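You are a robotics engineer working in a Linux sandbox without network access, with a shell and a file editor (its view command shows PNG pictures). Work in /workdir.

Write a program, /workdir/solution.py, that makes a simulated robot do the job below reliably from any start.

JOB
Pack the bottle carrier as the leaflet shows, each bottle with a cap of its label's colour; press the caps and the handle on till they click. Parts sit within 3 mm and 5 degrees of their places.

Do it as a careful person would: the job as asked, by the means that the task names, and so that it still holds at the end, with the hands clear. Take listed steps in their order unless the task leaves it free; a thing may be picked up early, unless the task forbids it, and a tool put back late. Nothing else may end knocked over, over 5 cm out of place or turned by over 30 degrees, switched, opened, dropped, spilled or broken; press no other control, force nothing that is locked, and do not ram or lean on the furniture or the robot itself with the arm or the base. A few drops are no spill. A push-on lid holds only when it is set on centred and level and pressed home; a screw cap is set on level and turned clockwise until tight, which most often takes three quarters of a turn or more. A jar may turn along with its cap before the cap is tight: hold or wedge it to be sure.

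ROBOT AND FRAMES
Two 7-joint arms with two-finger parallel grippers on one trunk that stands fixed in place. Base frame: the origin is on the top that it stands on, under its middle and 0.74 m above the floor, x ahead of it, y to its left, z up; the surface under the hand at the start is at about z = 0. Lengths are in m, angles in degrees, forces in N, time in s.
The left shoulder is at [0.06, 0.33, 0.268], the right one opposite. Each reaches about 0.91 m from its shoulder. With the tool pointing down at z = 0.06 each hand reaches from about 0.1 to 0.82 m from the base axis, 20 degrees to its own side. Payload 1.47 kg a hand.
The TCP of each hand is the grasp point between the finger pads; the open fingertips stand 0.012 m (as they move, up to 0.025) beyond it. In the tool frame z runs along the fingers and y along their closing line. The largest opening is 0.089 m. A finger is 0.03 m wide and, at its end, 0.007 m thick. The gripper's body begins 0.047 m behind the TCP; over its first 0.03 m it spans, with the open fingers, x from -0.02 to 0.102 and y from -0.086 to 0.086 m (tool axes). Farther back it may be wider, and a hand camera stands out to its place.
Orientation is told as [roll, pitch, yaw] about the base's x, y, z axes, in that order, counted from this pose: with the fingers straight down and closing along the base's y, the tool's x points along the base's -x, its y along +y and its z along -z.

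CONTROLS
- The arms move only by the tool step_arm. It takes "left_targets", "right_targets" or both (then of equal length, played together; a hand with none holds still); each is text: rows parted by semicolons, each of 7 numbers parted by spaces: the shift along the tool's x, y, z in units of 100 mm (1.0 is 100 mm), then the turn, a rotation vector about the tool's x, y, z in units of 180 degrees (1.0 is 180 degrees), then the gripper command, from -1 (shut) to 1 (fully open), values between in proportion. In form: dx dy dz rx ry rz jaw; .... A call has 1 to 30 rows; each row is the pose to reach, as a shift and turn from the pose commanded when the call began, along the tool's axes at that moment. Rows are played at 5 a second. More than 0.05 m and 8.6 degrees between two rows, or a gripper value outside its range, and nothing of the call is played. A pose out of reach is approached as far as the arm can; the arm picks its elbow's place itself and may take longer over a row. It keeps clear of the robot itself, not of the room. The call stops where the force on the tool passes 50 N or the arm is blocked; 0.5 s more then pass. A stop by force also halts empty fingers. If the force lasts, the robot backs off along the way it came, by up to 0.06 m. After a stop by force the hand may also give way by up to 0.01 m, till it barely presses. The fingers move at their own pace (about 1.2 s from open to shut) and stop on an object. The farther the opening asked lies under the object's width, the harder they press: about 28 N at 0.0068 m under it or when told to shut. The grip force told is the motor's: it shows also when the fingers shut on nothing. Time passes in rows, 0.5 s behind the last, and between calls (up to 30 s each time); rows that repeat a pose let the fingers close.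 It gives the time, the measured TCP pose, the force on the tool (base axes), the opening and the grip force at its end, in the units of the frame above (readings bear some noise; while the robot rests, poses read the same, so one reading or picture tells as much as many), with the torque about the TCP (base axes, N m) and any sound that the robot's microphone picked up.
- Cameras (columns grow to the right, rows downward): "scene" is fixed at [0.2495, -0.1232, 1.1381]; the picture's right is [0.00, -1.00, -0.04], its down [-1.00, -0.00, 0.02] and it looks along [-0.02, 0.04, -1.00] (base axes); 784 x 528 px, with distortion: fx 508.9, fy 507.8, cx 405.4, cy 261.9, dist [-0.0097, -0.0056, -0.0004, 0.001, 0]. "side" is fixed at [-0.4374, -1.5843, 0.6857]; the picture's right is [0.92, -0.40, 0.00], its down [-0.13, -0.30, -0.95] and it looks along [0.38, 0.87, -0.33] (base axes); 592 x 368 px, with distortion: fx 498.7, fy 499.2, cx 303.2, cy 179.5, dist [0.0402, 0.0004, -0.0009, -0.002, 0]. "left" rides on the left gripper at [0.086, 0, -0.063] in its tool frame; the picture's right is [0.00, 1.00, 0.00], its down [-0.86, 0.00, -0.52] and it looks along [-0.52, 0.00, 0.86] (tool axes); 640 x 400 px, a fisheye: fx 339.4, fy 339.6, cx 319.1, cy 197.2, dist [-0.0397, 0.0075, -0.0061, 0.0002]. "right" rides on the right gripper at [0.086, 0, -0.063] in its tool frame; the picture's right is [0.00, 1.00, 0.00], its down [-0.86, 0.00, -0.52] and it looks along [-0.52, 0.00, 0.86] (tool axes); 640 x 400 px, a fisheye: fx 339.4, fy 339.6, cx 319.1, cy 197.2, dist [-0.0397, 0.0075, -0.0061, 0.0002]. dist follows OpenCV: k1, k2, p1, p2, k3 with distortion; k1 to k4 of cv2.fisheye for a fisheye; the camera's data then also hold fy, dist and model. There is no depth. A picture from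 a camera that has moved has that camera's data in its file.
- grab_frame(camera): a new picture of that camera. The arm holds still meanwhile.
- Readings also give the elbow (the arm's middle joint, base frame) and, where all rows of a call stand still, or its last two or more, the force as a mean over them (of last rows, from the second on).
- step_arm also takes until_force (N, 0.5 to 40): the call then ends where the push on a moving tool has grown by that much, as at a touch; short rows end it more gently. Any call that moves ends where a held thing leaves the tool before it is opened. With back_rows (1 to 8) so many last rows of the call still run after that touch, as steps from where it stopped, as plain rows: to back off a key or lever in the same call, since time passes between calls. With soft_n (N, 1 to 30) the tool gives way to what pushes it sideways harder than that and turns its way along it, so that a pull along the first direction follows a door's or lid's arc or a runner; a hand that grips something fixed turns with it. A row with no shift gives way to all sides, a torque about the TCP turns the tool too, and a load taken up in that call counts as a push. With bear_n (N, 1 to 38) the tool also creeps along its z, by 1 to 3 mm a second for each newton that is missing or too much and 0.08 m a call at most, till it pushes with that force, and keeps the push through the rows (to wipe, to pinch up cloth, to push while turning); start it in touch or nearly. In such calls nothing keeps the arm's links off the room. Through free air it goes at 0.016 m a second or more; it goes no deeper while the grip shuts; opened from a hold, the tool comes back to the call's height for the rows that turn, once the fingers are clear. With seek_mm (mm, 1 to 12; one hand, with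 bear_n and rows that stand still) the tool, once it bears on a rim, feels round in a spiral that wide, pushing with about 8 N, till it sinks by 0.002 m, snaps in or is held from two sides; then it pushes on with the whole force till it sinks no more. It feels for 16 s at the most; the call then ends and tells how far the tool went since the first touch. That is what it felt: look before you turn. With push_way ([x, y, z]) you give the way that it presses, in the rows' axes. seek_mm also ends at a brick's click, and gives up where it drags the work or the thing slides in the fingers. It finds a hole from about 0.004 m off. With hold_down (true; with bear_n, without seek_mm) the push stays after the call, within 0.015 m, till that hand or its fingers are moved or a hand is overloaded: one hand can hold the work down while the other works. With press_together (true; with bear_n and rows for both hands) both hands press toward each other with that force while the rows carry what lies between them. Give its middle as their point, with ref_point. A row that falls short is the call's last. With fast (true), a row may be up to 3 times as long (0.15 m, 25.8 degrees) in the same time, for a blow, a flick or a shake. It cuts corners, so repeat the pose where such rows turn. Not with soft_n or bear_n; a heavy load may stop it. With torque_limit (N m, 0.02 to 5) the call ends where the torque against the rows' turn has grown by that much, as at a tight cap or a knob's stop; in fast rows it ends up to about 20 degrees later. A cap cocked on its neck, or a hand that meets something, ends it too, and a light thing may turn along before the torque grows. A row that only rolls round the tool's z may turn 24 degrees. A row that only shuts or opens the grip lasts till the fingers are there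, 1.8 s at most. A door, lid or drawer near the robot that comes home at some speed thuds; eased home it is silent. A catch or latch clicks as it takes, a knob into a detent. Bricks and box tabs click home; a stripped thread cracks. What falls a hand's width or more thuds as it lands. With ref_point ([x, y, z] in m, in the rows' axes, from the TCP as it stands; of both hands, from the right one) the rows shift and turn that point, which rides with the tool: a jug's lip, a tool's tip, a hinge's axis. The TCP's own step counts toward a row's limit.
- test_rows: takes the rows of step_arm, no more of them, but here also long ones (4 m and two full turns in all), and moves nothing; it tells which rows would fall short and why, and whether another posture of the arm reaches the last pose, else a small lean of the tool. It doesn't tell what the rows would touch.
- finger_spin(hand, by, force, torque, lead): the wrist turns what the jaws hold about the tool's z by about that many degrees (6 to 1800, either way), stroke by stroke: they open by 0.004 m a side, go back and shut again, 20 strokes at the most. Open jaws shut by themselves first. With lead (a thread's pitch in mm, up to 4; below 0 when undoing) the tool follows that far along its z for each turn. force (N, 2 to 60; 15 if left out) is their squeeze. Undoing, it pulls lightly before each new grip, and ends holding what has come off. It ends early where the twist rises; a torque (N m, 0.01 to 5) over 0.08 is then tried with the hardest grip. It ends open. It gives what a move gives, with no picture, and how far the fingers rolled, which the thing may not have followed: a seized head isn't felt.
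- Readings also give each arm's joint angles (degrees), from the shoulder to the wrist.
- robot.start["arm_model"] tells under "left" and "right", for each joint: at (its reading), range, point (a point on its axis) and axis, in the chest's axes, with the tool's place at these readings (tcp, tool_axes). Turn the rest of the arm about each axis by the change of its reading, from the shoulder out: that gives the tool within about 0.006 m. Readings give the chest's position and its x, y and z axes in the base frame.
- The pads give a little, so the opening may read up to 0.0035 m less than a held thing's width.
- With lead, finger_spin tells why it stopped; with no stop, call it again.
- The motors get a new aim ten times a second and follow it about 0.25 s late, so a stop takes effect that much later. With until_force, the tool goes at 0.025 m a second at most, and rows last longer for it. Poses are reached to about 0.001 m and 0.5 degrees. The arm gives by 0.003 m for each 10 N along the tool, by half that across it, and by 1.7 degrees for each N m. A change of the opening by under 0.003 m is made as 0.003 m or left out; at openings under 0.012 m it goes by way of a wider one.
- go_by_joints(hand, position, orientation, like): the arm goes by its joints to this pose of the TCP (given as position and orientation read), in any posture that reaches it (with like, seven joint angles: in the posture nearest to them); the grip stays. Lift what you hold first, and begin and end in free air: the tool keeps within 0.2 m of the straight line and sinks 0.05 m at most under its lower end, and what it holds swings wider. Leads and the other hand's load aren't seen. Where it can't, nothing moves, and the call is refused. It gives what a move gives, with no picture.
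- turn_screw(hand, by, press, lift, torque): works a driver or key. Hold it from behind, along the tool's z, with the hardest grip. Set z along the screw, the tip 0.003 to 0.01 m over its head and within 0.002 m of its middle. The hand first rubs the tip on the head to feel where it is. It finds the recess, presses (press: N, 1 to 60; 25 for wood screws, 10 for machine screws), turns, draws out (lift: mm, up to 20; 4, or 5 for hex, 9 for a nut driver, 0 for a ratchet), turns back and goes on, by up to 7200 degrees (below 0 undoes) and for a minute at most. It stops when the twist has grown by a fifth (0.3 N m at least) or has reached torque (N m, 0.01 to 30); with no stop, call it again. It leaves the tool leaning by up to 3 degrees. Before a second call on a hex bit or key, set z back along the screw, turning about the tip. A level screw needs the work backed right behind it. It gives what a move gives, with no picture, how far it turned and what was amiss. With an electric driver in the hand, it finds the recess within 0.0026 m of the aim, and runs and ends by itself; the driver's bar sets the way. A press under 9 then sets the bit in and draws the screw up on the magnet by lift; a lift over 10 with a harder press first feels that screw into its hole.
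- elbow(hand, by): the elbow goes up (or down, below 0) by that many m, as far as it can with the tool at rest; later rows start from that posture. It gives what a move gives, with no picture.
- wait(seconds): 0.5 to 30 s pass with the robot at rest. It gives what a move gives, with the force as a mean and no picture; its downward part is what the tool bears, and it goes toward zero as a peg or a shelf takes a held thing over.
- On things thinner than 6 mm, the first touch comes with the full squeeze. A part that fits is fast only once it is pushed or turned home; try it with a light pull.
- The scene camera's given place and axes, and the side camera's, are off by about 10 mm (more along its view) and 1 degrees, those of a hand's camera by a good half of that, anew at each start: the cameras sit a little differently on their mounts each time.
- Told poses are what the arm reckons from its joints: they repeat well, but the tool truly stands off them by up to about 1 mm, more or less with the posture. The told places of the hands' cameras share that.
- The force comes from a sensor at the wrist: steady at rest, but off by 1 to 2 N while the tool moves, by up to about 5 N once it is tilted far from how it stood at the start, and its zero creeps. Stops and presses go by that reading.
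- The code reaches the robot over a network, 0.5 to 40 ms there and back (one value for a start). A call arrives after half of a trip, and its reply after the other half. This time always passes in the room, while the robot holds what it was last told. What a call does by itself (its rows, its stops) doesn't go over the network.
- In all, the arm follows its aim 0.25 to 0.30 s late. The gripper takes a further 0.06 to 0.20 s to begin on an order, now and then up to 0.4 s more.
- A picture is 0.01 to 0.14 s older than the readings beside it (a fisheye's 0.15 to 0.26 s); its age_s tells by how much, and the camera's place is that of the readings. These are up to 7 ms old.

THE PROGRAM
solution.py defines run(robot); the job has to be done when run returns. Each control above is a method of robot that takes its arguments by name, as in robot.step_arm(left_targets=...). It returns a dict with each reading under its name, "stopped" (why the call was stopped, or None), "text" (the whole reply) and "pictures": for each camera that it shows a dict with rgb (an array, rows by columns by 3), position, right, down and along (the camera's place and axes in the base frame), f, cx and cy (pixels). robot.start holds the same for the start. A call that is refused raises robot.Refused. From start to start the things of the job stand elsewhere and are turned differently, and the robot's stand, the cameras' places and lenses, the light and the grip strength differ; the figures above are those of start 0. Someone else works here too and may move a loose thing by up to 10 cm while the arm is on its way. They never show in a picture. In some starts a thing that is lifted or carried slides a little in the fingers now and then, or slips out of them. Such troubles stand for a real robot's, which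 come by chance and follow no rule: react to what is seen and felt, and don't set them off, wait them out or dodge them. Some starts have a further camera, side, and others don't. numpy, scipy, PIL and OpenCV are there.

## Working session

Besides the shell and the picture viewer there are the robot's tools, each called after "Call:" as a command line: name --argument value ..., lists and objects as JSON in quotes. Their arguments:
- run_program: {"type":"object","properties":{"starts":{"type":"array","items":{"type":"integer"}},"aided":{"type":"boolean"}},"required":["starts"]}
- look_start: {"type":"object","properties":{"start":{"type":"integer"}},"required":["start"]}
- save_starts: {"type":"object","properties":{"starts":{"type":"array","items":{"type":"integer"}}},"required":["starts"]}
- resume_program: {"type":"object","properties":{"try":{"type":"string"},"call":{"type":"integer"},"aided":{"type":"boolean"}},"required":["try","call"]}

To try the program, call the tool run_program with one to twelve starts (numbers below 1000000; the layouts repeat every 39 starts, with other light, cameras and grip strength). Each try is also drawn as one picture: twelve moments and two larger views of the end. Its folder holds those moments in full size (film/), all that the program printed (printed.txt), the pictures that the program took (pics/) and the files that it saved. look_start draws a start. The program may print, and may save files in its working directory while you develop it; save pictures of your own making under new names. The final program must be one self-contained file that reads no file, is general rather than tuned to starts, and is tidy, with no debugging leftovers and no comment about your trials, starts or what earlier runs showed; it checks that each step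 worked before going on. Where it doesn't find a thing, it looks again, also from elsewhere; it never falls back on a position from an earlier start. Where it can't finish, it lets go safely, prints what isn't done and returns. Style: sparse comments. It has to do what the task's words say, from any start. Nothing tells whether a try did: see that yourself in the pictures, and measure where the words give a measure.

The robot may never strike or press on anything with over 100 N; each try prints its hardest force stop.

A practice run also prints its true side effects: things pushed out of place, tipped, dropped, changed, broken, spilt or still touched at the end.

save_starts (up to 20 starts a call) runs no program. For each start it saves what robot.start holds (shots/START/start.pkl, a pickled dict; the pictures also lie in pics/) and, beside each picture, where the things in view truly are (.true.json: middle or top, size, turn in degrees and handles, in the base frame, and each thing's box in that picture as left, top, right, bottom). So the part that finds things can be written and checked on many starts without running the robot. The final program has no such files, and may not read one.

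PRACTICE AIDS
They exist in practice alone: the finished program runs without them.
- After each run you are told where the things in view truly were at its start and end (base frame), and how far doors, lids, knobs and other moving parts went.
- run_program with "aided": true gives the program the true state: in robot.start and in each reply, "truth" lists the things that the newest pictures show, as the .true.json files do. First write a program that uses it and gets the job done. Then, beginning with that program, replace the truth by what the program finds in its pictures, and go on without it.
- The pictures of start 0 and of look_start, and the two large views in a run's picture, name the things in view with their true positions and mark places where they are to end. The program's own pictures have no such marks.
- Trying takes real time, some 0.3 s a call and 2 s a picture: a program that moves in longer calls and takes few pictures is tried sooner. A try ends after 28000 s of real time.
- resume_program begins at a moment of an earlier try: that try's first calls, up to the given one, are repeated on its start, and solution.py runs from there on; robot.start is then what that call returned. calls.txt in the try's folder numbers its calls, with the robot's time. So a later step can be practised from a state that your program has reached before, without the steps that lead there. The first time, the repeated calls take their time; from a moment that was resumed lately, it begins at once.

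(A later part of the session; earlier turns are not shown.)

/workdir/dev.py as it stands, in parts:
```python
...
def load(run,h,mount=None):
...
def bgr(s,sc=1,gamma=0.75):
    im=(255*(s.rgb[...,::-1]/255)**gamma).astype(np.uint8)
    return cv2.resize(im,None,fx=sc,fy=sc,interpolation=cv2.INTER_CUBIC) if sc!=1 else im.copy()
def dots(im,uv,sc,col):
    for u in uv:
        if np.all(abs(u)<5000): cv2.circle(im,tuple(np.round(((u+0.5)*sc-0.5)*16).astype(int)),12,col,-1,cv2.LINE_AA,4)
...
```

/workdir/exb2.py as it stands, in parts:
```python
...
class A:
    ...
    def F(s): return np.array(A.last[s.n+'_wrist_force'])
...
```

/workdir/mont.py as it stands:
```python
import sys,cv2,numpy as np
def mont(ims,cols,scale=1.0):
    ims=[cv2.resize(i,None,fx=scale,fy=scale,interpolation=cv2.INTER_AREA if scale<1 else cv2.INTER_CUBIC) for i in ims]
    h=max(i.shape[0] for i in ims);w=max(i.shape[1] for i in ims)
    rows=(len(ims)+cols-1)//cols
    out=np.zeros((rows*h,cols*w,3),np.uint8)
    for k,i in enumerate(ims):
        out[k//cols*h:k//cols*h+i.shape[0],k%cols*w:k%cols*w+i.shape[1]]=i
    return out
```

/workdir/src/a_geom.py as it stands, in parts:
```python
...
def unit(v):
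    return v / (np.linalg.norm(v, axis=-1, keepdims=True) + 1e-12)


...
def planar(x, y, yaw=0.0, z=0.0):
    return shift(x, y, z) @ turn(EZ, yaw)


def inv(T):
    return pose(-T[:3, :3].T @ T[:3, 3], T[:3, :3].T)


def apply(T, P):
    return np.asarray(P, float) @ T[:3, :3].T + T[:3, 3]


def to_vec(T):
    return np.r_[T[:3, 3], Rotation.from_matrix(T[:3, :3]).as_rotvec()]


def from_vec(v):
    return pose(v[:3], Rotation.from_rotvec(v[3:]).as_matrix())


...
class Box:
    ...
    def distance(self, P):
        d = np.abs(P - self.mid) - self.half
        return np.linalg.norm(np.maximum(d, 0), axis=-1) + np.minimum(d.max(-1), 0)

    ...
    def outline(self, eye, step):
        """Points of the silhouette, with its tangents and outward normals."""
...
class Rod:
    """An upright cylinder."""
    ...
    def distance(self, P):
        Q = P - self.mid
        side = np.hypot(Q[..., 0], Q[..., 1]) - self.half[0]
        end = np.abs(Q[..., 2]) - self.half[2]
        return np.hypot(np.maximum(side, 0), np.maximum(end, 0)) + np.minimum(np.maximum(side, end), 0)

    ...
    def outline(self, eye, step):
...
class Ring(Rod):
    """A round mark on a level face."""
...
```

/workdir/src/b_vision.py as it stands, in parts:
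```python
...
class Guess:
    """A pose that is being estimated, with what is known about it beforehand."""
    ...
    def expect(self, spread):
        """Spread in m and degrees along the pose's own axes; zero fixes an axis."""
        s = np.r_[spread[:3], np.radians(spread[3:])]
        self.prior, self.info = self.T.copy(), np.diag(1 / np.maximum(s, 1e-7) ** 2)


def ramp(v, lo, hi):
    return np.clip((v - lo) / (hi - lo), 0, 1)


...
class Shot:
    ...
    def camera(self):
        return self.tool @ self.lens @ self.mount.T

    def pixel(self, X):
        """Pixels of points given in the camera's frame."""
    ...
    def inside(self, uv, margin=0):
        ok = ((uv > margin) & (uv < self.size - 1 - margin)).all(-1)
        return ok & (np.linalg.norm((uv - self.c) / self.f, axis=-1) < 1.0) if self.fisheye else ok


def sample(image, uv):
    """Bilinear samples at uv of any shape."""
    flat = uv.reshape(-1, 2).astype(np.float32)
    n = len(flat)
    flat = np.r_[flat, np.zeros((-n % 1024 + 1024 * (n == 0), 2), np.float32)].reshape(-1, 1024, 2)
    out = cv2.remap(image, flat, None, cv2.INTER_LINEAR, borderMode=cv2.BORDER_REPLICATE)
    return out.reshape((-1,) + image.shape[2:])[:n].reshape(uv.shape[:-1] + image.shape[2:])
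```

View /workdir/v/a.png

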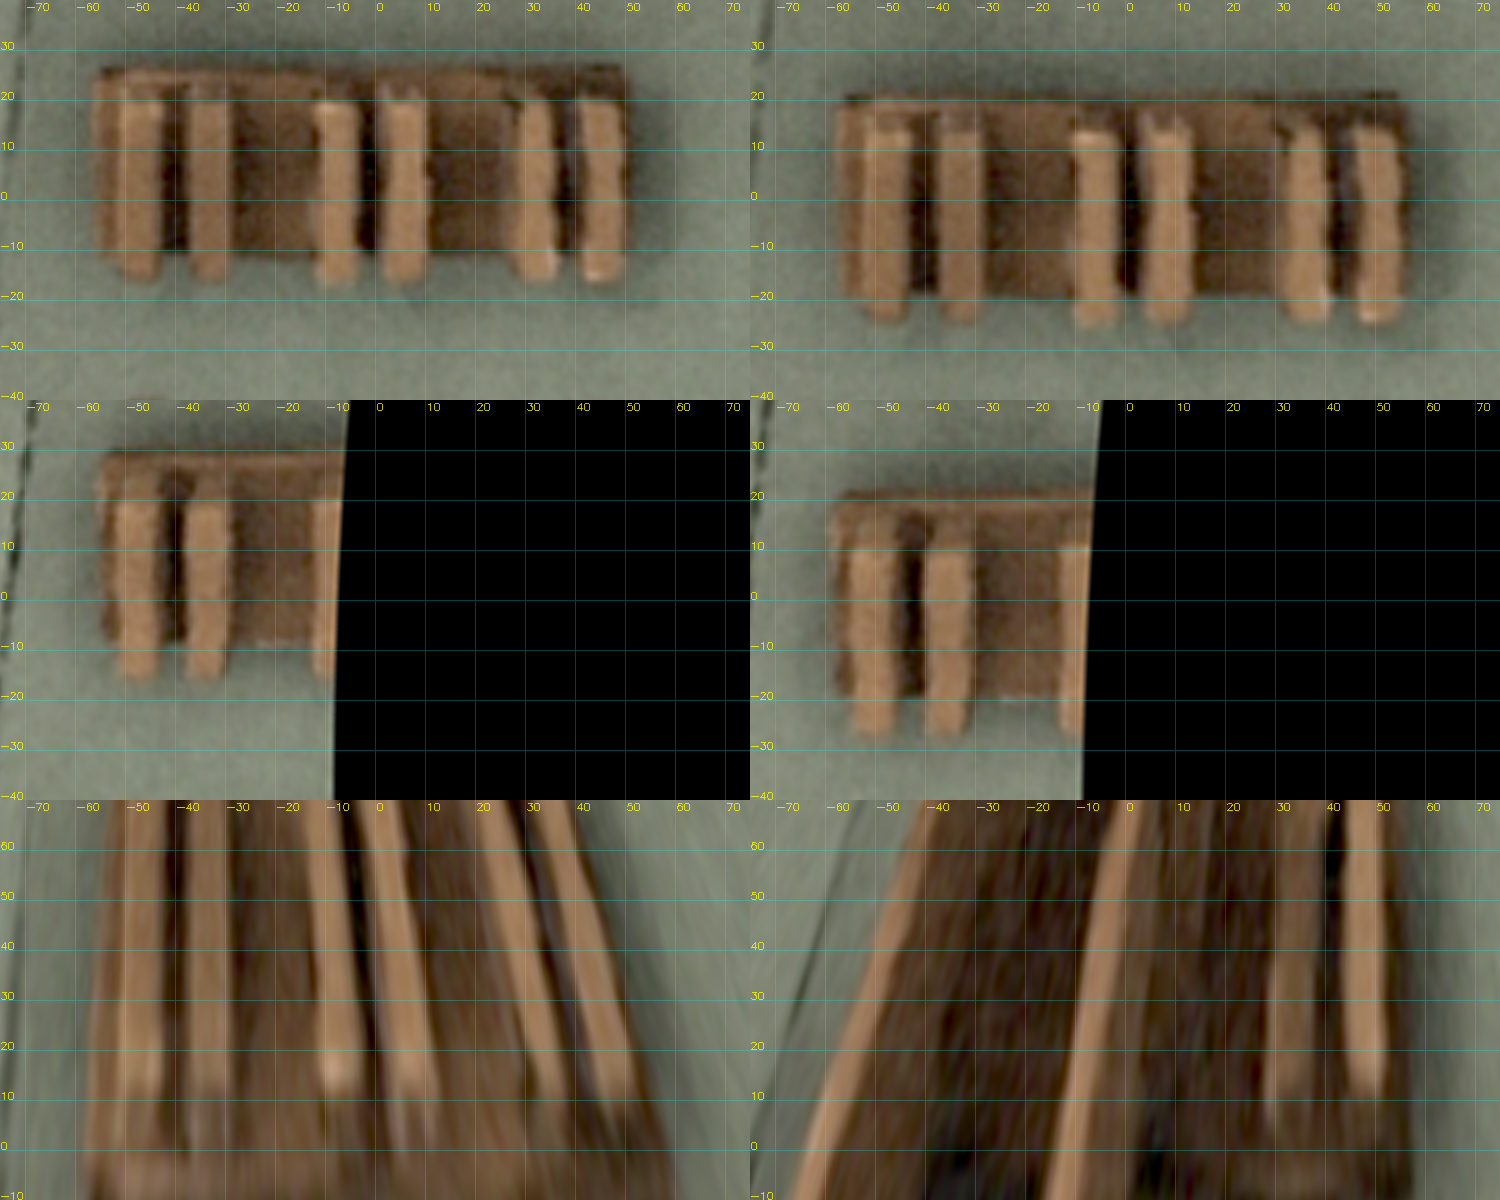

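```bash
cd /workdir; cat > src/c_shapes.py <<'EOF'


# ---------------------------------------------------------------- the parts, each standing on z = 0

RIM, FLOOR, POST, PEG, PEG_X = 0.072, 0.008, 0.166, 0.178, 0.086
CELL_X, CELL_Y = 0.049, 0.0245
HALF = {"long": 0.0735, "short": 0.049}
HEIGHT = {"long": 0.06, "short": 0.06, "bottle": 0.125, "cap": 0.027, "handle": 0.016}
RACK = (("short", -0.04), ("short", 0.0), ("long", 0.04))
COLOURS = ("green", "red", "blue")


def both(v):
    return -v, v


def carrier_shape():
    parts = [Box(both(0.079), both(0.0545), (0, RIM), "wood", 0.0005)]
    for s in (-1, 1):
        parts += [Box((s * 0.079, s * 0.093), both(0.013), (0, POST), "wood", 0.0015),
                  Rod(0.004, (POST, PEG), "wood", 0.0008, s * PEG_X)]
    return parts


def divider_shape(kind, y=0.0, z=0.0):
    half, across = HALF[kind], (y - 0.0025, y + 0.0025)
    low, high = (z, z + 0.03), (z + 0.03, z + 0.06)
    if kind == "long":
        spans = [(both(half), low), ((-half, -0.0275), high), (both(0.0215), high), ((0.0275, half), high)]
    else:
        spans = [(both(half), high), ((-half, -0.003), low), ((0.003, half), low)]
    return [Box(x, across, up, "wood", 0.0004) for x, up in spans]


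def rack_shape():
    return [Box(both(0.018), both(0.057), (0, FLOOR), "wood")] + [
        Box(both(0.018), (y - 0.011, y + 0.011), (FLOOR, 0.022), "wood") for _, y in RACK]


def bottle_shape(colour):
    return [Rod(0.021, (0, 0.046), None, 0.001), Rod(0.021, (0.046, 0.074), colour, 0.001),
            Rod(0.019, (0.074, 0.081), colour, 0.002), Rod(0.015, (0.081, 0.092), None, 0.003),
            Rod(0.0095, (0.092, 0.125), None, 0.001), Ring(0.007, 0.125, "wood")]


def tip(gap):
    """How far the fingertips stand beyond the grasp point."""
    return np.sqrt(0.055 ** 2 - (gap / 2 - 0.009) ** 2) - 0.030


def finger_shape(gap):
    parts, end = [], tip(gap)
    for s in (-1, 1):
        def span(a, b):
            return s * (gap / 2 + a), s * (gap / 2 + b)
        parts += [Box(both(FD[0]), span(FD[1], 0.002), (end - 0.04, end + FD[2]), "black"),
                  Box(both(FD[3]), span(0.002, FD[4]), (end - 0.043, end + FD[5]), "black"),
                  Box(both(FD[6]), span(0.006, FD[7]), (end - 0.043, end + FD[8]), "black"),
                  Box(both(0.02), span(0.0, 0.018), (end - 0.07, end - 0.031), None),
                  Box(both(0.012), span(0.0, 0.05), (end - 0.07, end - 0.04), None)]
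    return parts


FD = [0.0145, 0.0, -0.0005, 0.0155, 0.0065, 0.0, 0.0155, 0.012, -0.0165]


def shape(kind, colour=None):
    if kind in HALF:
        return divider_shape(kind)
    if kind == "full rack":
        return rack_shape()[:1] + [p for name, y in RACK for p in divider_shape(name, y, FLOOR)]
    return {"carrier": carrier_shape, "rack": rack_shape,
            "bottle": lambda: bottle_shape(colour),
            "cap": lambda: [Rod(0.012, (0, 0.027), colour, 0.0008)],
            "handle": lambda: [Box(both(0.1), both(0.012), (0, 0.016), "wood", 0.001)]}[kind]()


class Thing:
    """A part and its place: in the base frame, or in the tool frame of the hand that holds it."""

    def __init__(self, kind, colour=None, T=np.eye(4), parts=None, hand=None):
        self.kind, self.colour, self.hand = kind, colour, hand
        self.parts = parts or shape(kind, colour)
        self.place = Guess(T, (0,) * 6)

    def __str__(self):
        return f"{self.colour} {self.kind}" if self.colour else self.kind + " divider" * (self.kind in HALF)

    @property
    def T(self):
        return self.place.T

    def seen_from(self, shot):
        """Its pose in the frame of the picture's camera."""
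        return inv(shot.lens @ shot.mount.T if self.hand else shot.camera) @ self.T

    def depth(self, shot, rays):
        back = inv(self.seen_from(shot))
        rays = rays @ back[:3, :3].T
        return np.min([p.depth(back[:3, 3], rays) for p in self.parts], 0)
EOF
cat > src/d_fit.py <<'EOF'


# ---------------------------------------------------------------- fitting outlines to pictures

CHANNEL = {"wood": (1, -1, 0), "red": (0.5, -0.5, 0), "blue": (0, -0.8, 0.8), "green": (-0.8, 1.6, -0.8),
           "paper": (0.5, -0.5, 0.5), "black": (-0.3, -0.3, -0.3)}
SLOPE = np.array([[1, 2, 3, 2, 0, -2, -3, -2, -1]], np.float32) / 16


def in_the_way(shot, others, X):
    """Which points of the camera's frame are hidden behind the hand or other things."""
    far = np.linalg.norm(X, axis=-1)
    rays, hidden = X / far[..., None], np.zeros(far.shape, bool)
    for other in others:
        hidden |= other.depth(shot, rays) < far - 0.002
    return hidden


def outline_of(shot, thing, others):
    """The visible outline in the camera's frame: points, tangents, normals and their skins."""
    C = thing.seen_from(shot)
    eye = inv(C)[:3, 3]
    step = 3.0 * max(min(p.distance(eye) for p in thing.parts), 0.03) / shot.f[0]
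    found, skins = [], []
    for part in thing.parts:
        if part.skin is None:
            continue
        P, T, N = part.outline(eye, step)
        keep = np.ones(len(P), bool)
        beside = unit(P - eye + N * np.linalg.norm(P - eye, axis=1, keepdims=True) * 2.5 / shot.f[0])
        for other in thing.parts:
            hit = other.depth(eye, beside)
            keep &= hit > (np.linalg.norm(P - eye, axis=1) - 0.002 if isinstance(part, Ring) else 9)
        found.append(np.stack([apply(C, P), T @ C[:3, :3].T, N @ C[:3, :3].T])[:, keep])
        skins += [part.skin] * keep.sum()
    X, T, N = np.concatenate(found, 1)
    keep = shot.inside(shot.pixel(X), 5) & (X[:, 2] > 0.01)
    others = [o for o in others if o is not thing]
    for side in (-2.5, 2.5):
        keep[keep] = ~in_the_way(shot, others, (X + N * side * X[:, 2:] / shot.f[0])[keep])
    return X[keep], T[keep], N[keep], np.array(skins, str)[keep]


def edges_of(shot, thing, others, reach):
    """For each outline point: its place, its normal in the picture, and the edge found along that."""
    X, T, N, skins = outline_of(shot, thing, others)
    uv = shot.pixel(X)
    along = unit(shot.pixel(X + 1e-4 * T) - uv)
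    out = along[:, ::-1] * (1, -1)
    out *= np.sign(((shot.pixel(X + 1e-4 * N) - uv) * out).sum(1))[:, None]
    k = np.arange(-reach - 3, reach + 3.1, 0.5)
    line = uv[:, None] + k[:, None] * out[:, None]
    colour = sum(sample(shot.image, line + a * along[:, None]) for a in (-1, 0, 1)) / 3
    drop = np.zeros(line.shape[:2], np.float32)
    for skin in set(skins):
        rows = skins == skin
        slope = cv2.filter2D(colour[rows] @ np.float32(CHANNEL[skin]), -1, SLOPE)
        like = sample(shot.looks[skin], line[rows])
        drop[rows] = slope * (0.3 + 0.7 * np.roll(like, 4, 1)) * (1 - 0.7 * np.roll(like, -5, 1))
    i, j = np.arange(len(X)), (drop[:, 6:-6] * (1 - 0.4 * (k[6:-6] / reach) ** 2)).argmax(1) + 6
    a, b, c = drop[i, j - 1], drop[i, j], drop[i, j + 1]
    offset = k[j] + 0.25 * np.clip((a - c) / np.minimum(a - 2 * b + c, -1e-6), -2, 2)
    return X, out, uv + offset[:, None] * out, ramp(b, 0.025, 0.09)


def twist(F):
    """Maps a small motion of the frame F to the same motion in the frame that F is told in."""
    R = F[:3, :3]
    return np.block([[R, np.cross(F[:3, 3], R.T).T], [np.zeros((3, 3)), R]])


def fit(views, free, reaches=(8, 4, 2.5)):
    """Adjusts the free guesses till outlines lie on edges. A view is (shot, thing, what may hide it).

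    Returns for each view the share of the outline that lies on an edge, and the outline's length in points."""
    at = {id(g): slice(6 * i, 6 * i + 6) for i, g in enumerate(free)}
    for reach in reaches:
        found = []
        for shot, thing, others in views:
            X, out, edge, trust = edges_of(shot, thing, others, reach)
            found.append((apply(inv(thing.seen_from(shot)), X), out, edge, trust))
        for scale in np.array([0.6, 0.4, 0.25, 0.2]) * reach:
            H, slope, shares = np.zeros((6 * len(free),) * 2), np.zeros(6 * len(free)), []
            for g in free:
                H[at[id(g)], at[id(g)]] = g.info
                slope[at[id(g)]] = g.info @ to_vec(inv(g.prior) @ g.T)
            for (shot, thing, _), (P, out, edge, trust) in zip(views, found):
                C = thing.seen_from(shot)
                X = apply(C, P)
                uv = shot.pixel(X)
                miss = ((uv - edge) * out).sum(1)
                pull = np.stack([((shot.pixel(X + 1e-5 * e) - uv) * out).sum(1) for e in np.eye(3)], 1) / 1e-5
                pull = np.c_[pull, np.cross(X, pull)]
                links = [(thing.place, twist(C)), (shot.mount, -np.eye(6))]
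                if not thing.hand:
                    links.append((shot.error, -twist(inv(shot.lens @ shot.mount.T))))
                J = np.zeros((len(X), len(slope)))
                for g, link in links:
                    if id(g) in at:
                        J[:, at[id(g)]] = pull @ link
                weight = trust / (1 + (miss / scale) ** 2) ** 2 / max(1.0, scale) ** 2
                H += J.T @ (J * weight[:, None])
                slope += J.T @ (miss * weight)
                shares.append(((trust * (np.abs(miss) < 1.2)).sum() / max(len(X), 1), len(X)))
            move = np.linalg.solve(H, -slope)
            for g in free:
                g.T = g.T @ from_vec(move[at[id(g)]])
    spread = np.linalg.inv(H)
    for g in free:
        g.cover = spread[at[id(g)], at[id(g)]]
    return shares


def fingers_in(shot):
    return Thing("fingers", parts=finger_shape(shot.gap), hand=shot.hand)
EOF
cat >> dev.py <<'EOF'
def overlay(s,views,sc=1.5,reach=2.5,im=None):
    im=bgr(s,sc) if im is None else im
    for sh,th,ot in views:
        if sh is not s: continue
        X,out,e,tr=edges_of(s,th,ot,reach)
        dots(im,s.pixel(X),sc,(0,0,255));dots(im,e[tr>0.5],sc,(255,255,0))
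    return im
def pv(T): v=to_vec(T);return np.r_[v[:3]*1e3,np.degrees(v[3:])].round(2)
def sd(g): v=np.sqrt(np.diag(g.cover));return np.r_[v[:3]*1e3,np.degrees(v[3:])].round(2)
EOF
cat > t6.py <<'EOF'
from dev import *
def calib(S,T0,fingers=True,only=None):
    mount=S[0].mount;C=Thing('carrier',T=T0);C.place.expect((0.01,0.01,0.001,0.0,0.0,3))
    V=[(s,C,[fingers_in(s)]) for s in S];F=[(s,fingers_in(s),[]) for s in (only or S)] if fingers else []
    t=time.time();fit(V+F,[mount,C.place],(20,12,7,4));sh=fit(V+F,[mount,C.place]+[s.error for s in S],(3,2.5))
    print('mount',pv(mount.T),sd(mount),'C',pv(C.T),'t',round(time.time()-t,2));print(np.array(sh).T)
    return V+F
if __name__=='__main__':
  for fing in (False,True):
    S=load('003','right')[:7];V=calib(S,planar(0.279,-0.111,-97),fing)
    A=load('004','left');V2=calib(A[10:16],planar(0.279,-0.111,-97),fing,A[10:21])
  for s in S: print(pv(s.error.T))
  cv2.imwrite('v/a.png',mont([overlay(S[0],V),overlay(S[3],V),overlay(A[12],V2),overlay(A[18],V2)],2))
EOF
python t6.py
```

```text
mount [ 3.34 -3.6  -0.23  0.5   0.07  0.16] [0.43 0.39 0.66 0.05 0.07 0.18] C [ 279.21 -111.17   -0.12    0.     -0.    -96.72] t 0.4
[[  0.89   0.86   0.77   0.78   0.92   0.93   0.95]
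 [650.   625.   703.   836.   652.   987.   668.  ]]
mount [ 1.3  -5.35 -0.89 -0.04  0.22  0.13] [0.5  0.42 0.81 0.05 0.09 0.25] C [ 279.02 -111.14    0.09    0.     -0.    -97.31] t 0.35
[[  0.83   0.94   0.88   0.87   0.8    0.87]
 [550.   825.   763.   745.   810.   806.  ]]
mount [ 3.41 -3.81  1.27  0.51  0.07  0.06] [0.14 0.09 0.06 0.05 0.06 0.04] C [ 279.29 -111.01   -1.55    0.     -0.    -96.62] t 0.66
[[  0.89   0.86   0.77   0.78   0.92   0.93   0.95   0.42   0.42   0.48   0.57   0.47   0.43   0.43]
 [650.   623.   703.   836.   652.   990.   668.   277.   277.   277.   277.   277.   277.   277.  ]]
mount [ 0.46 -5.67  0.66 -0.05  0.3  -0.24] [0.13 0.1  0.06 0.05 0.05 0.04] C [ 278.87 -111.35   -1.37   -0.     -0.    -96.92] t 0.76
[[  0.82   0.94   0.88   0.87   0.8    0.87   0.58   0.35   0.65   0.47   0.62   0.6    0.62   0.56   0.22   0.33   0.22]
 [553.   823.   765.   745.   810.   806.   267.   267.   267.   267.   267.   267.   267.   294.   308.   324.   126.  ]]
[-0.14  0.1   0.04  0.03  0.02 -0.08]
[ 0.51 -0.08 -0.38  0.02 -0.05  0.04]
[ 0.16 -0.08  0.02 -0.04  0.05 -0.  ]
[ 0.37 -0.19 -0.01 -0.03 -0.    0.05]
[-0.3  -0.13 -0.03  0.   -0.02 -0.03]
[-0.01  0.22 -0.   -0.04  0.03  0.04]
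[-0.02  0.09 -0.28 -0.02 -0.01 -0.02]
```

View /workdir/v/a.png

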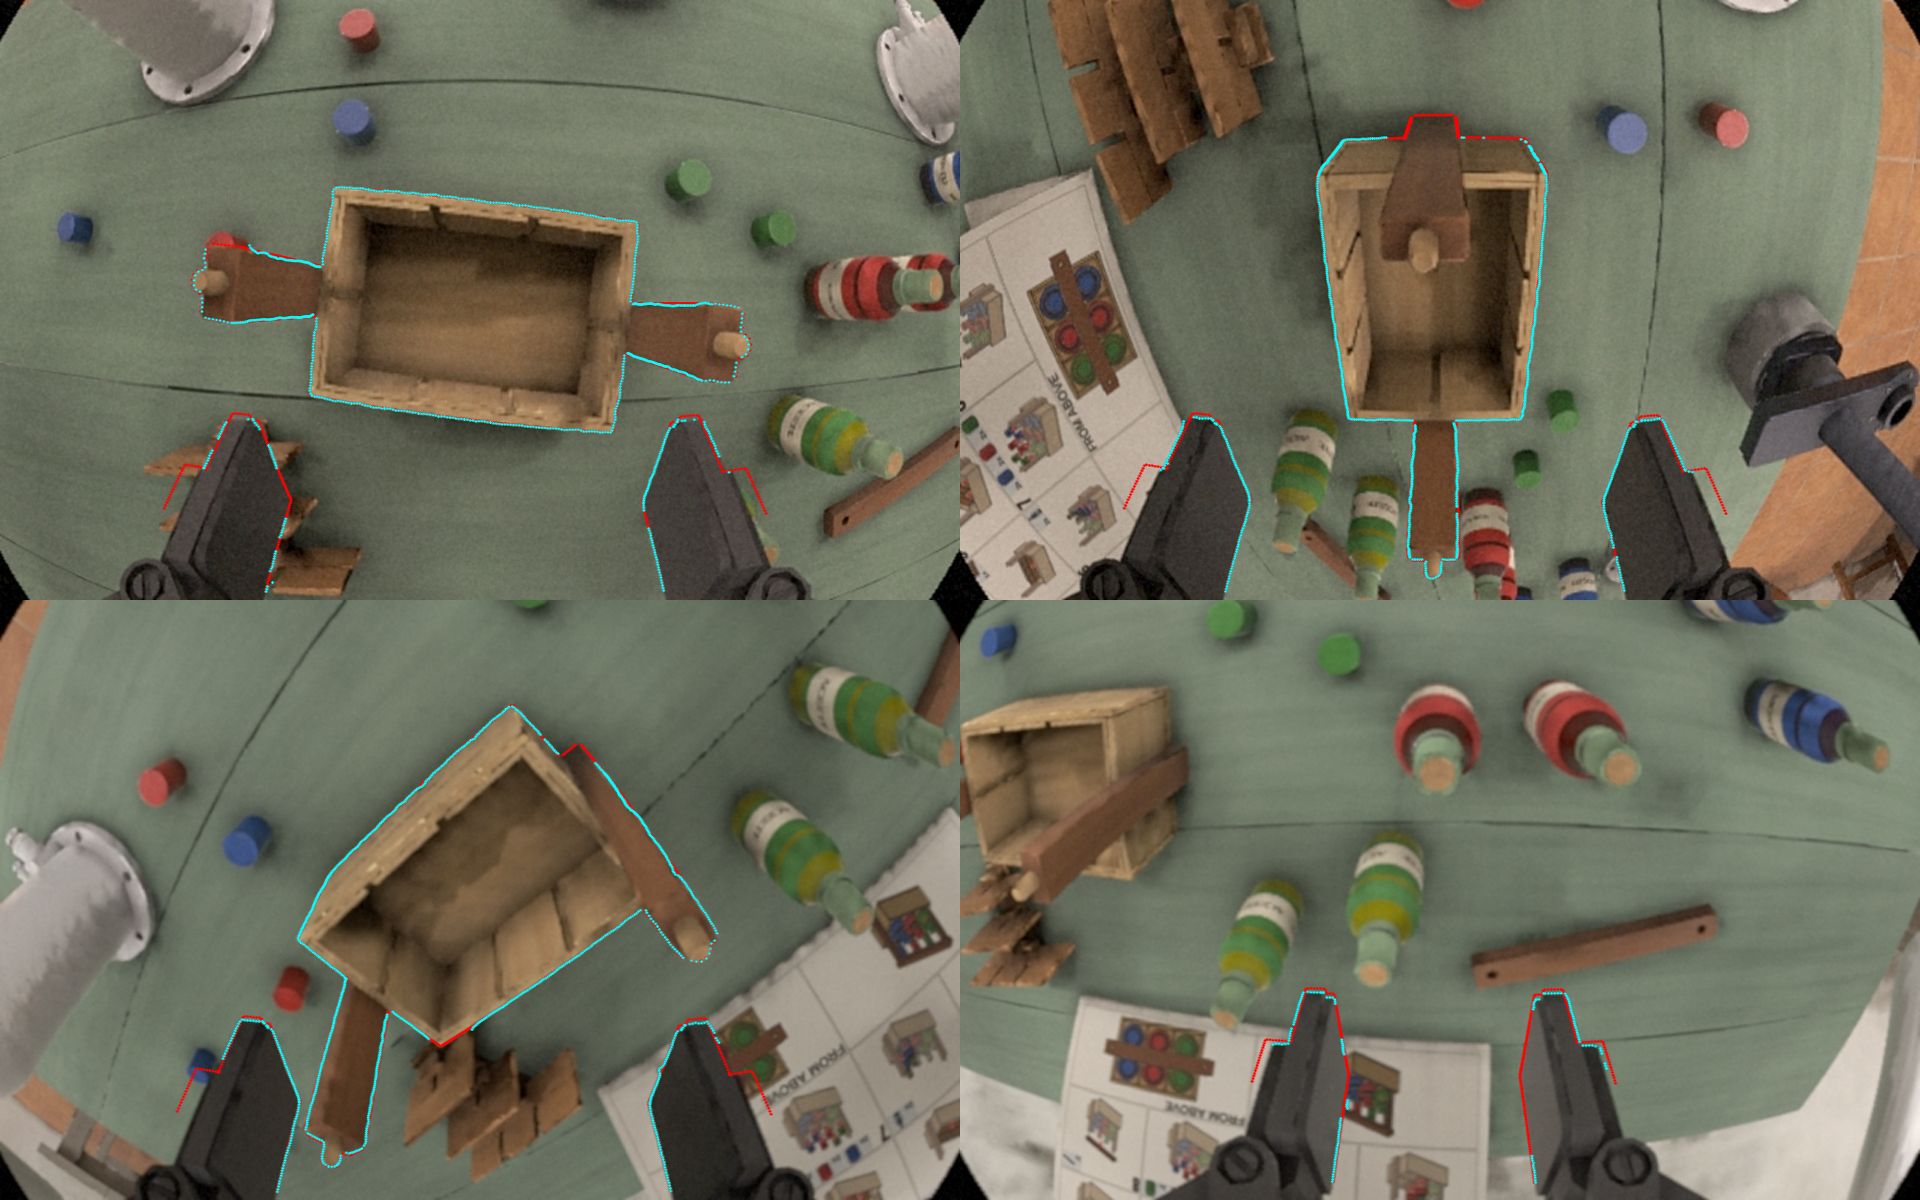

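```bash
cd /workdir; cat > t7.py <<'EOF'
from dev import *
import dev
from t6 import calib
FD[:]=[0.0145,0.0,-0.0005,0.0155,0.0065,0.0,0.007,0.0125,-0.012]
R=load('003','right')[:7];mr=R[0].mount
A=load('004','left');ml=A[0].mount
Q=load('009','right',mr);Z=load('007','right',mr);W=load('012','right',mr);WL=load('012','left',ml)
R6=load('006','right',mr)[23:]
FR=R[:3]+[Q[6],Q[13],Z[2],Z[3],W[0],W[6],W[7]];FL=A[12:21]+[WL[0]]
def cost(shots):
    c=0;n=0
    for s in shots:
        X,out,e,tr=edges_of(s,fingers_in(s),[],3);m=((s.pixel(X)-e)*out).sum(1)
        c+=(tr*np.exp(-m*m/2/0.7**2)).sum();n+=len(X)
    return c/n
for it in range(4):
    for S,F,m in ((R+R6,FR,mr),(A[10:16],FL,ml)):
        for s in S: s.error.T=np.eye(4)
        calib(S,planar(0.279,-0.111,-97),True,F)
    for i in range(9):
        v0=FD[i];best=[]
        for d in np.array([-6,-3,-1,0,1,3,6])*(0.0002 if it==0 else 0.0001):
            FD[i]=v0+d;best.append((cost(FR+FL),FD[i]))
        FD[i]=max(best)[1]
    print('FD',np.array(FD)*1e3,max(best)[0])
pickle.dump((ml.T,mr.T),open('m13.pkl','wb'))
o=[]
for s in (A[16],A[18],A[19],Z[3]):
    o.append(overlay(s,[(s,fingers_in(s),[])],3)[3*230:,3*100:3*400])
cv2.imwrite('v/a.png',mont(o,2))
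EOF
python t7.py | grep -v '^\[\[\|^ \['
```

```text
mount [ 3.51 -3.35  1.61  0.53  0.03  0.06] [0.1  0.09 0.07 0.03 0.04 0.05] C [ 279.54 -111.1    -1.85    0.     -0.    -96.62] t 1.27
mount [ 0.49 -5.44  0.77 -0.03  0.29 -0.24] [0.13 0.1  0.06 0.05 0.05 0.05] C [ 278.93 -111.45   -1.44   -0.     -0.    -96.92] t 0.75
FD [ 14.7   0.   -0.5  16.1   6.5  -1.2   5.8  11.9 -13.2] 0.47340564612701014
mount [ 3.59 -3.66  1.55  0.51  0.01  0.11] [0.09 0.08 0.07 0.03 0.03 0.04] C [ 279.4  -111.12   -1.83    0.     -0.    -96.67] t 1.21
mount [ 0.29 -5.62  0.69 -0.03  0.37 -0.26] [0.12 0.1  0.06 0.05 0.05 0.04] C [ 278.89 -111.33   -1.42    0.     -0.    -96.89] t 0.75
FD [ 14.7   0.   -0.5  16.2   6.6  -1.8   6.1  11.8 -13.8] 0.5140268308847279
mount [ 3.6  -3.9   1.63  0.49  0.01  0.11] [0.08 0.07 0.06 0.03 0.03 0.04] C [ 279.3  -111.14   -1.95    0.     -0.    -96.67] t 1.22
mount [ 0.24 -5.76  0.65 -0.03  0.37 -0.29] [0.11 0.09 0.06 0.05 0.05 0.03] C [ 278.83 -111.22   -1.44    0.     -0.    -96.86] t 0.72
FD [ 14.6   0.   -0.4  16.2   6.6  -1.9   6.1  11.8 -13.8] 0.535101787208548
mount [ 3.61 -3.89  1.57  0.49  0.01  0.11] [0.08 0.07 0.06 0.03 0.03 0.04] C [ 279.3  -111.14   -1.89    0.     -0.    -96.68] t 1.18
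mount [ 0.23 -5.77  0.67 -0.03  0.38 -0.3 ] [0.11 0.09 0.06 0.05 0.05 0.03] C [ 278.84 -111.22   -1.46    0.     -0.    -96.85] t 0.71
FD [ 14.5   0.   -0.4  16.2   6.6  -1.9   6.1  11.8 -13.8] 0.5354973529943854
```

View /workdir/v/a.png

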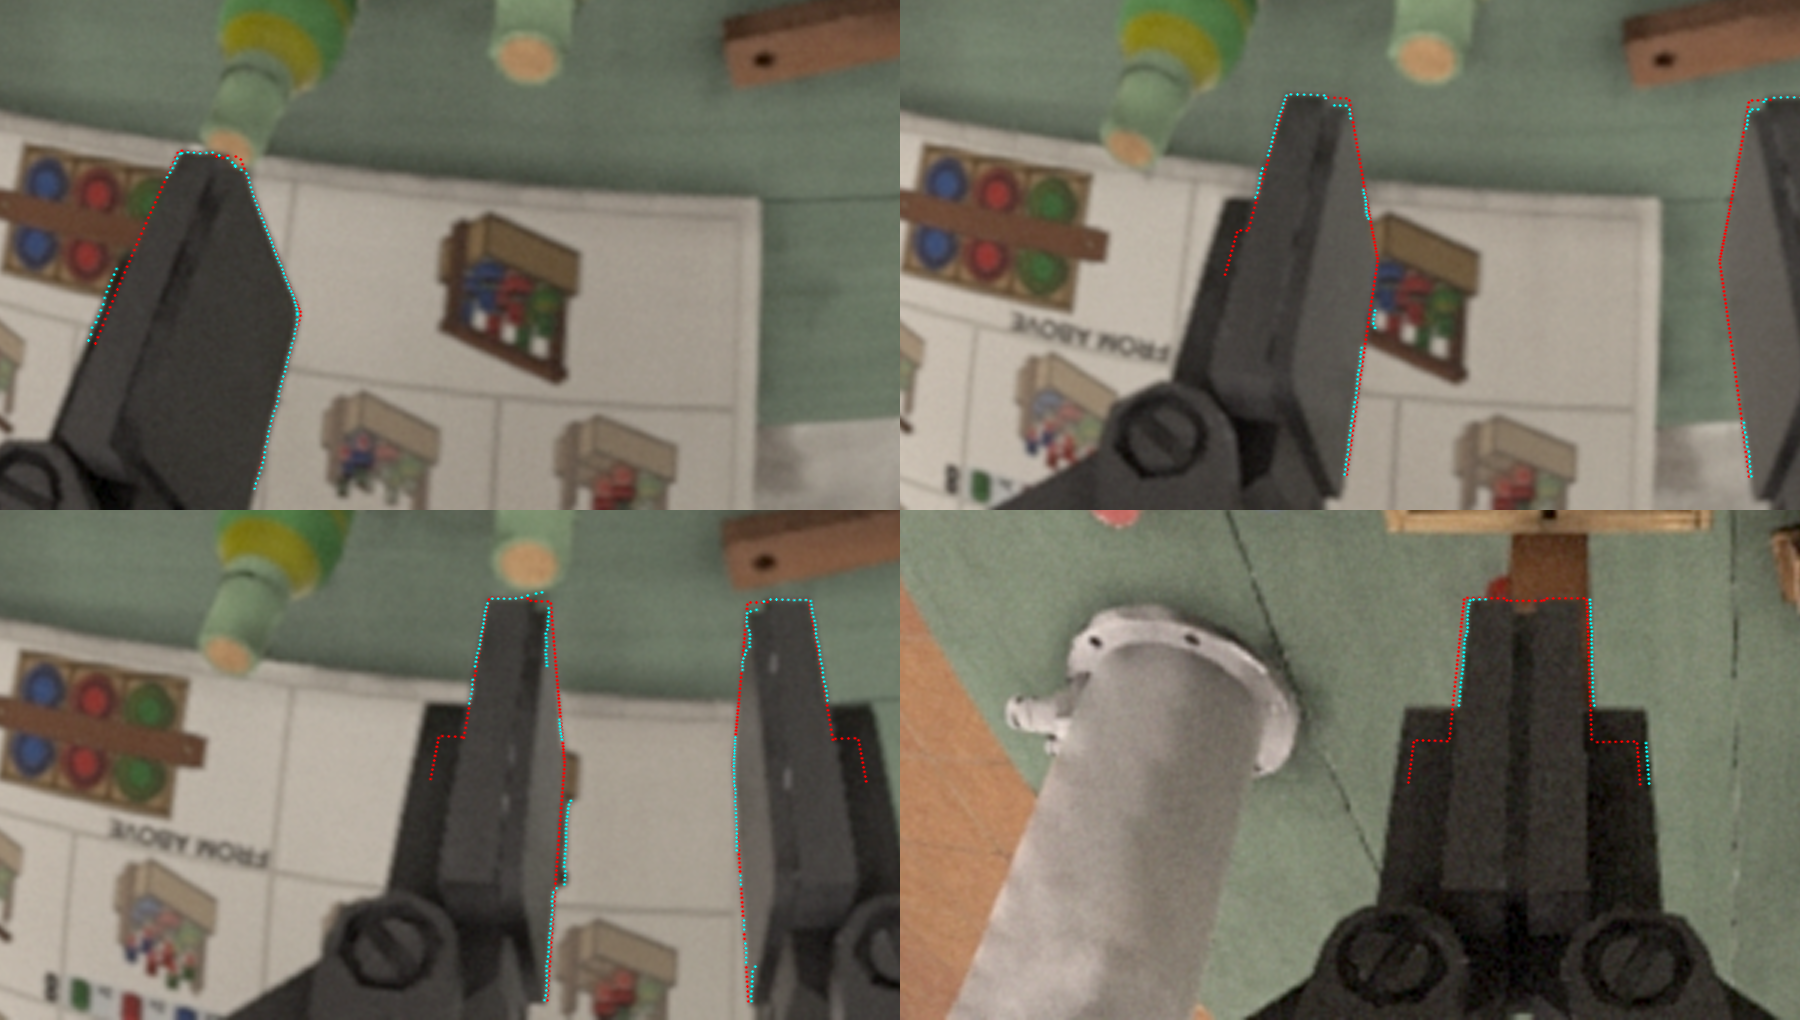

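```bash
cd /workdir; sed -i 's/^FD\[:\]=.*/FD[:]=[0.014,0.0,-0.001,0.015,0.0066,0.0,0.008,0.0125,-0.0115]/; s/for i in range(9):/for i in (0,2,4,6,7,8):/; s/range(4)/range(5)/' t7.py; python t7.py | grep -v '^\[\[\|^ \['
```

```text
mount [ 3.53 -3.46  0.82  0.51  0.02  0.07] [0.1  0.08 0.08 0.03 0.04 0.05] C [ 279.39 -111.14   -1.11    0.     -0.    -96.64] t 1.31
mount [ 0.2  -5.12  0.33 -0.    0.37 -0.5 ] [0.14 0.1  0.07 0.05 0.05 0.05] C [ 278.97 -111.47   -1.     -0.     -0.    -96.64] t 0.8
FD [ 14.6   0.   -1.   15.    7.2   0.    9.2  12.7 -12.7] 0.5192947736147239
mount [ 3.71 -3.35  0.93  0.53 -0.02  0.16] [0.08 0.07 0.06 0.03 0.03 0.03] C [ 279.42 -111.15   -1.21    0.     -0.    -96.73] t 1.32
mount [ 0.29 -5.37  0.16 -0.02  0.37 -0.25] [0.12 0.09 0.06 0.05 0.05 0.04] C [ 278.87 -111.34   -0.9     0.     -0.    -96.89] t 0.79
FD [ 14.6   0.   -1.1  15.    7.1   0.    9.3  12.7 -12.6] 0.5784469979134914
mount [ 3.75 -3.41  0.95  0.52 -0.03  0.18] [0.08 0.07 0.06 0.03 0.03 0.03] C [ 279.41 -111.14   -1.23    0.     -0.    -96.75] t 1.39
mount [ 0.27 -5.36  0.11 -0.03  0.37 -0.28] [0.11 0.09 0.06 0.05 0.05 0.03] C [ 278.89 -111.39   -0.82    0.     -0.    -96.87] t 0.86
FD [ 14.6   0.   -1.1  15.    7.1   0.    9.3  12.7 -12.5] 0.5799126554963153
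mount [ 3.75 -3.45  0.99  0.52 -0.03  0.18] [0.08 0.07 0.06 0.03 0.03 0.03] C [ 279.4  -111.14   -1.27    0.     -0.    -96.75] t 1.25
mount [ 0.27 -5.37  0.11 -0.03  0.37 -0.27] [0.11 0.09 0.06 0.05 0.05 0.03] C [ 278.89 -111.38   -0.83    0.     -0.    -96.87] t 0.76
FD [ 14.6   0.   -1.1  15.    7.1   0.    9.3  12.7 -12.5] 0.5808865708337791
mount [ 3.75 -3.45  0.99  0.52 -0.03  0.18] [0.08 0.07 0.06 0.03 0.03 0.03] C [ 279.4  -111.14   -1.27    0.     -0.    -96.75] t 1.22
mount [ 0.27 -5.37  0.11 -0.03  0.37 -0.27] [0.11 0.09 0.06 0.05 0.05 0.03] C [ 278.89 -111.38   -0.83    0.     -0.    -96.87] t 0.75
FD [ 14.6   0.   -1.1  15.    7.1   0.    9.3  12.7 -12.5] 0.5808835657073346
```

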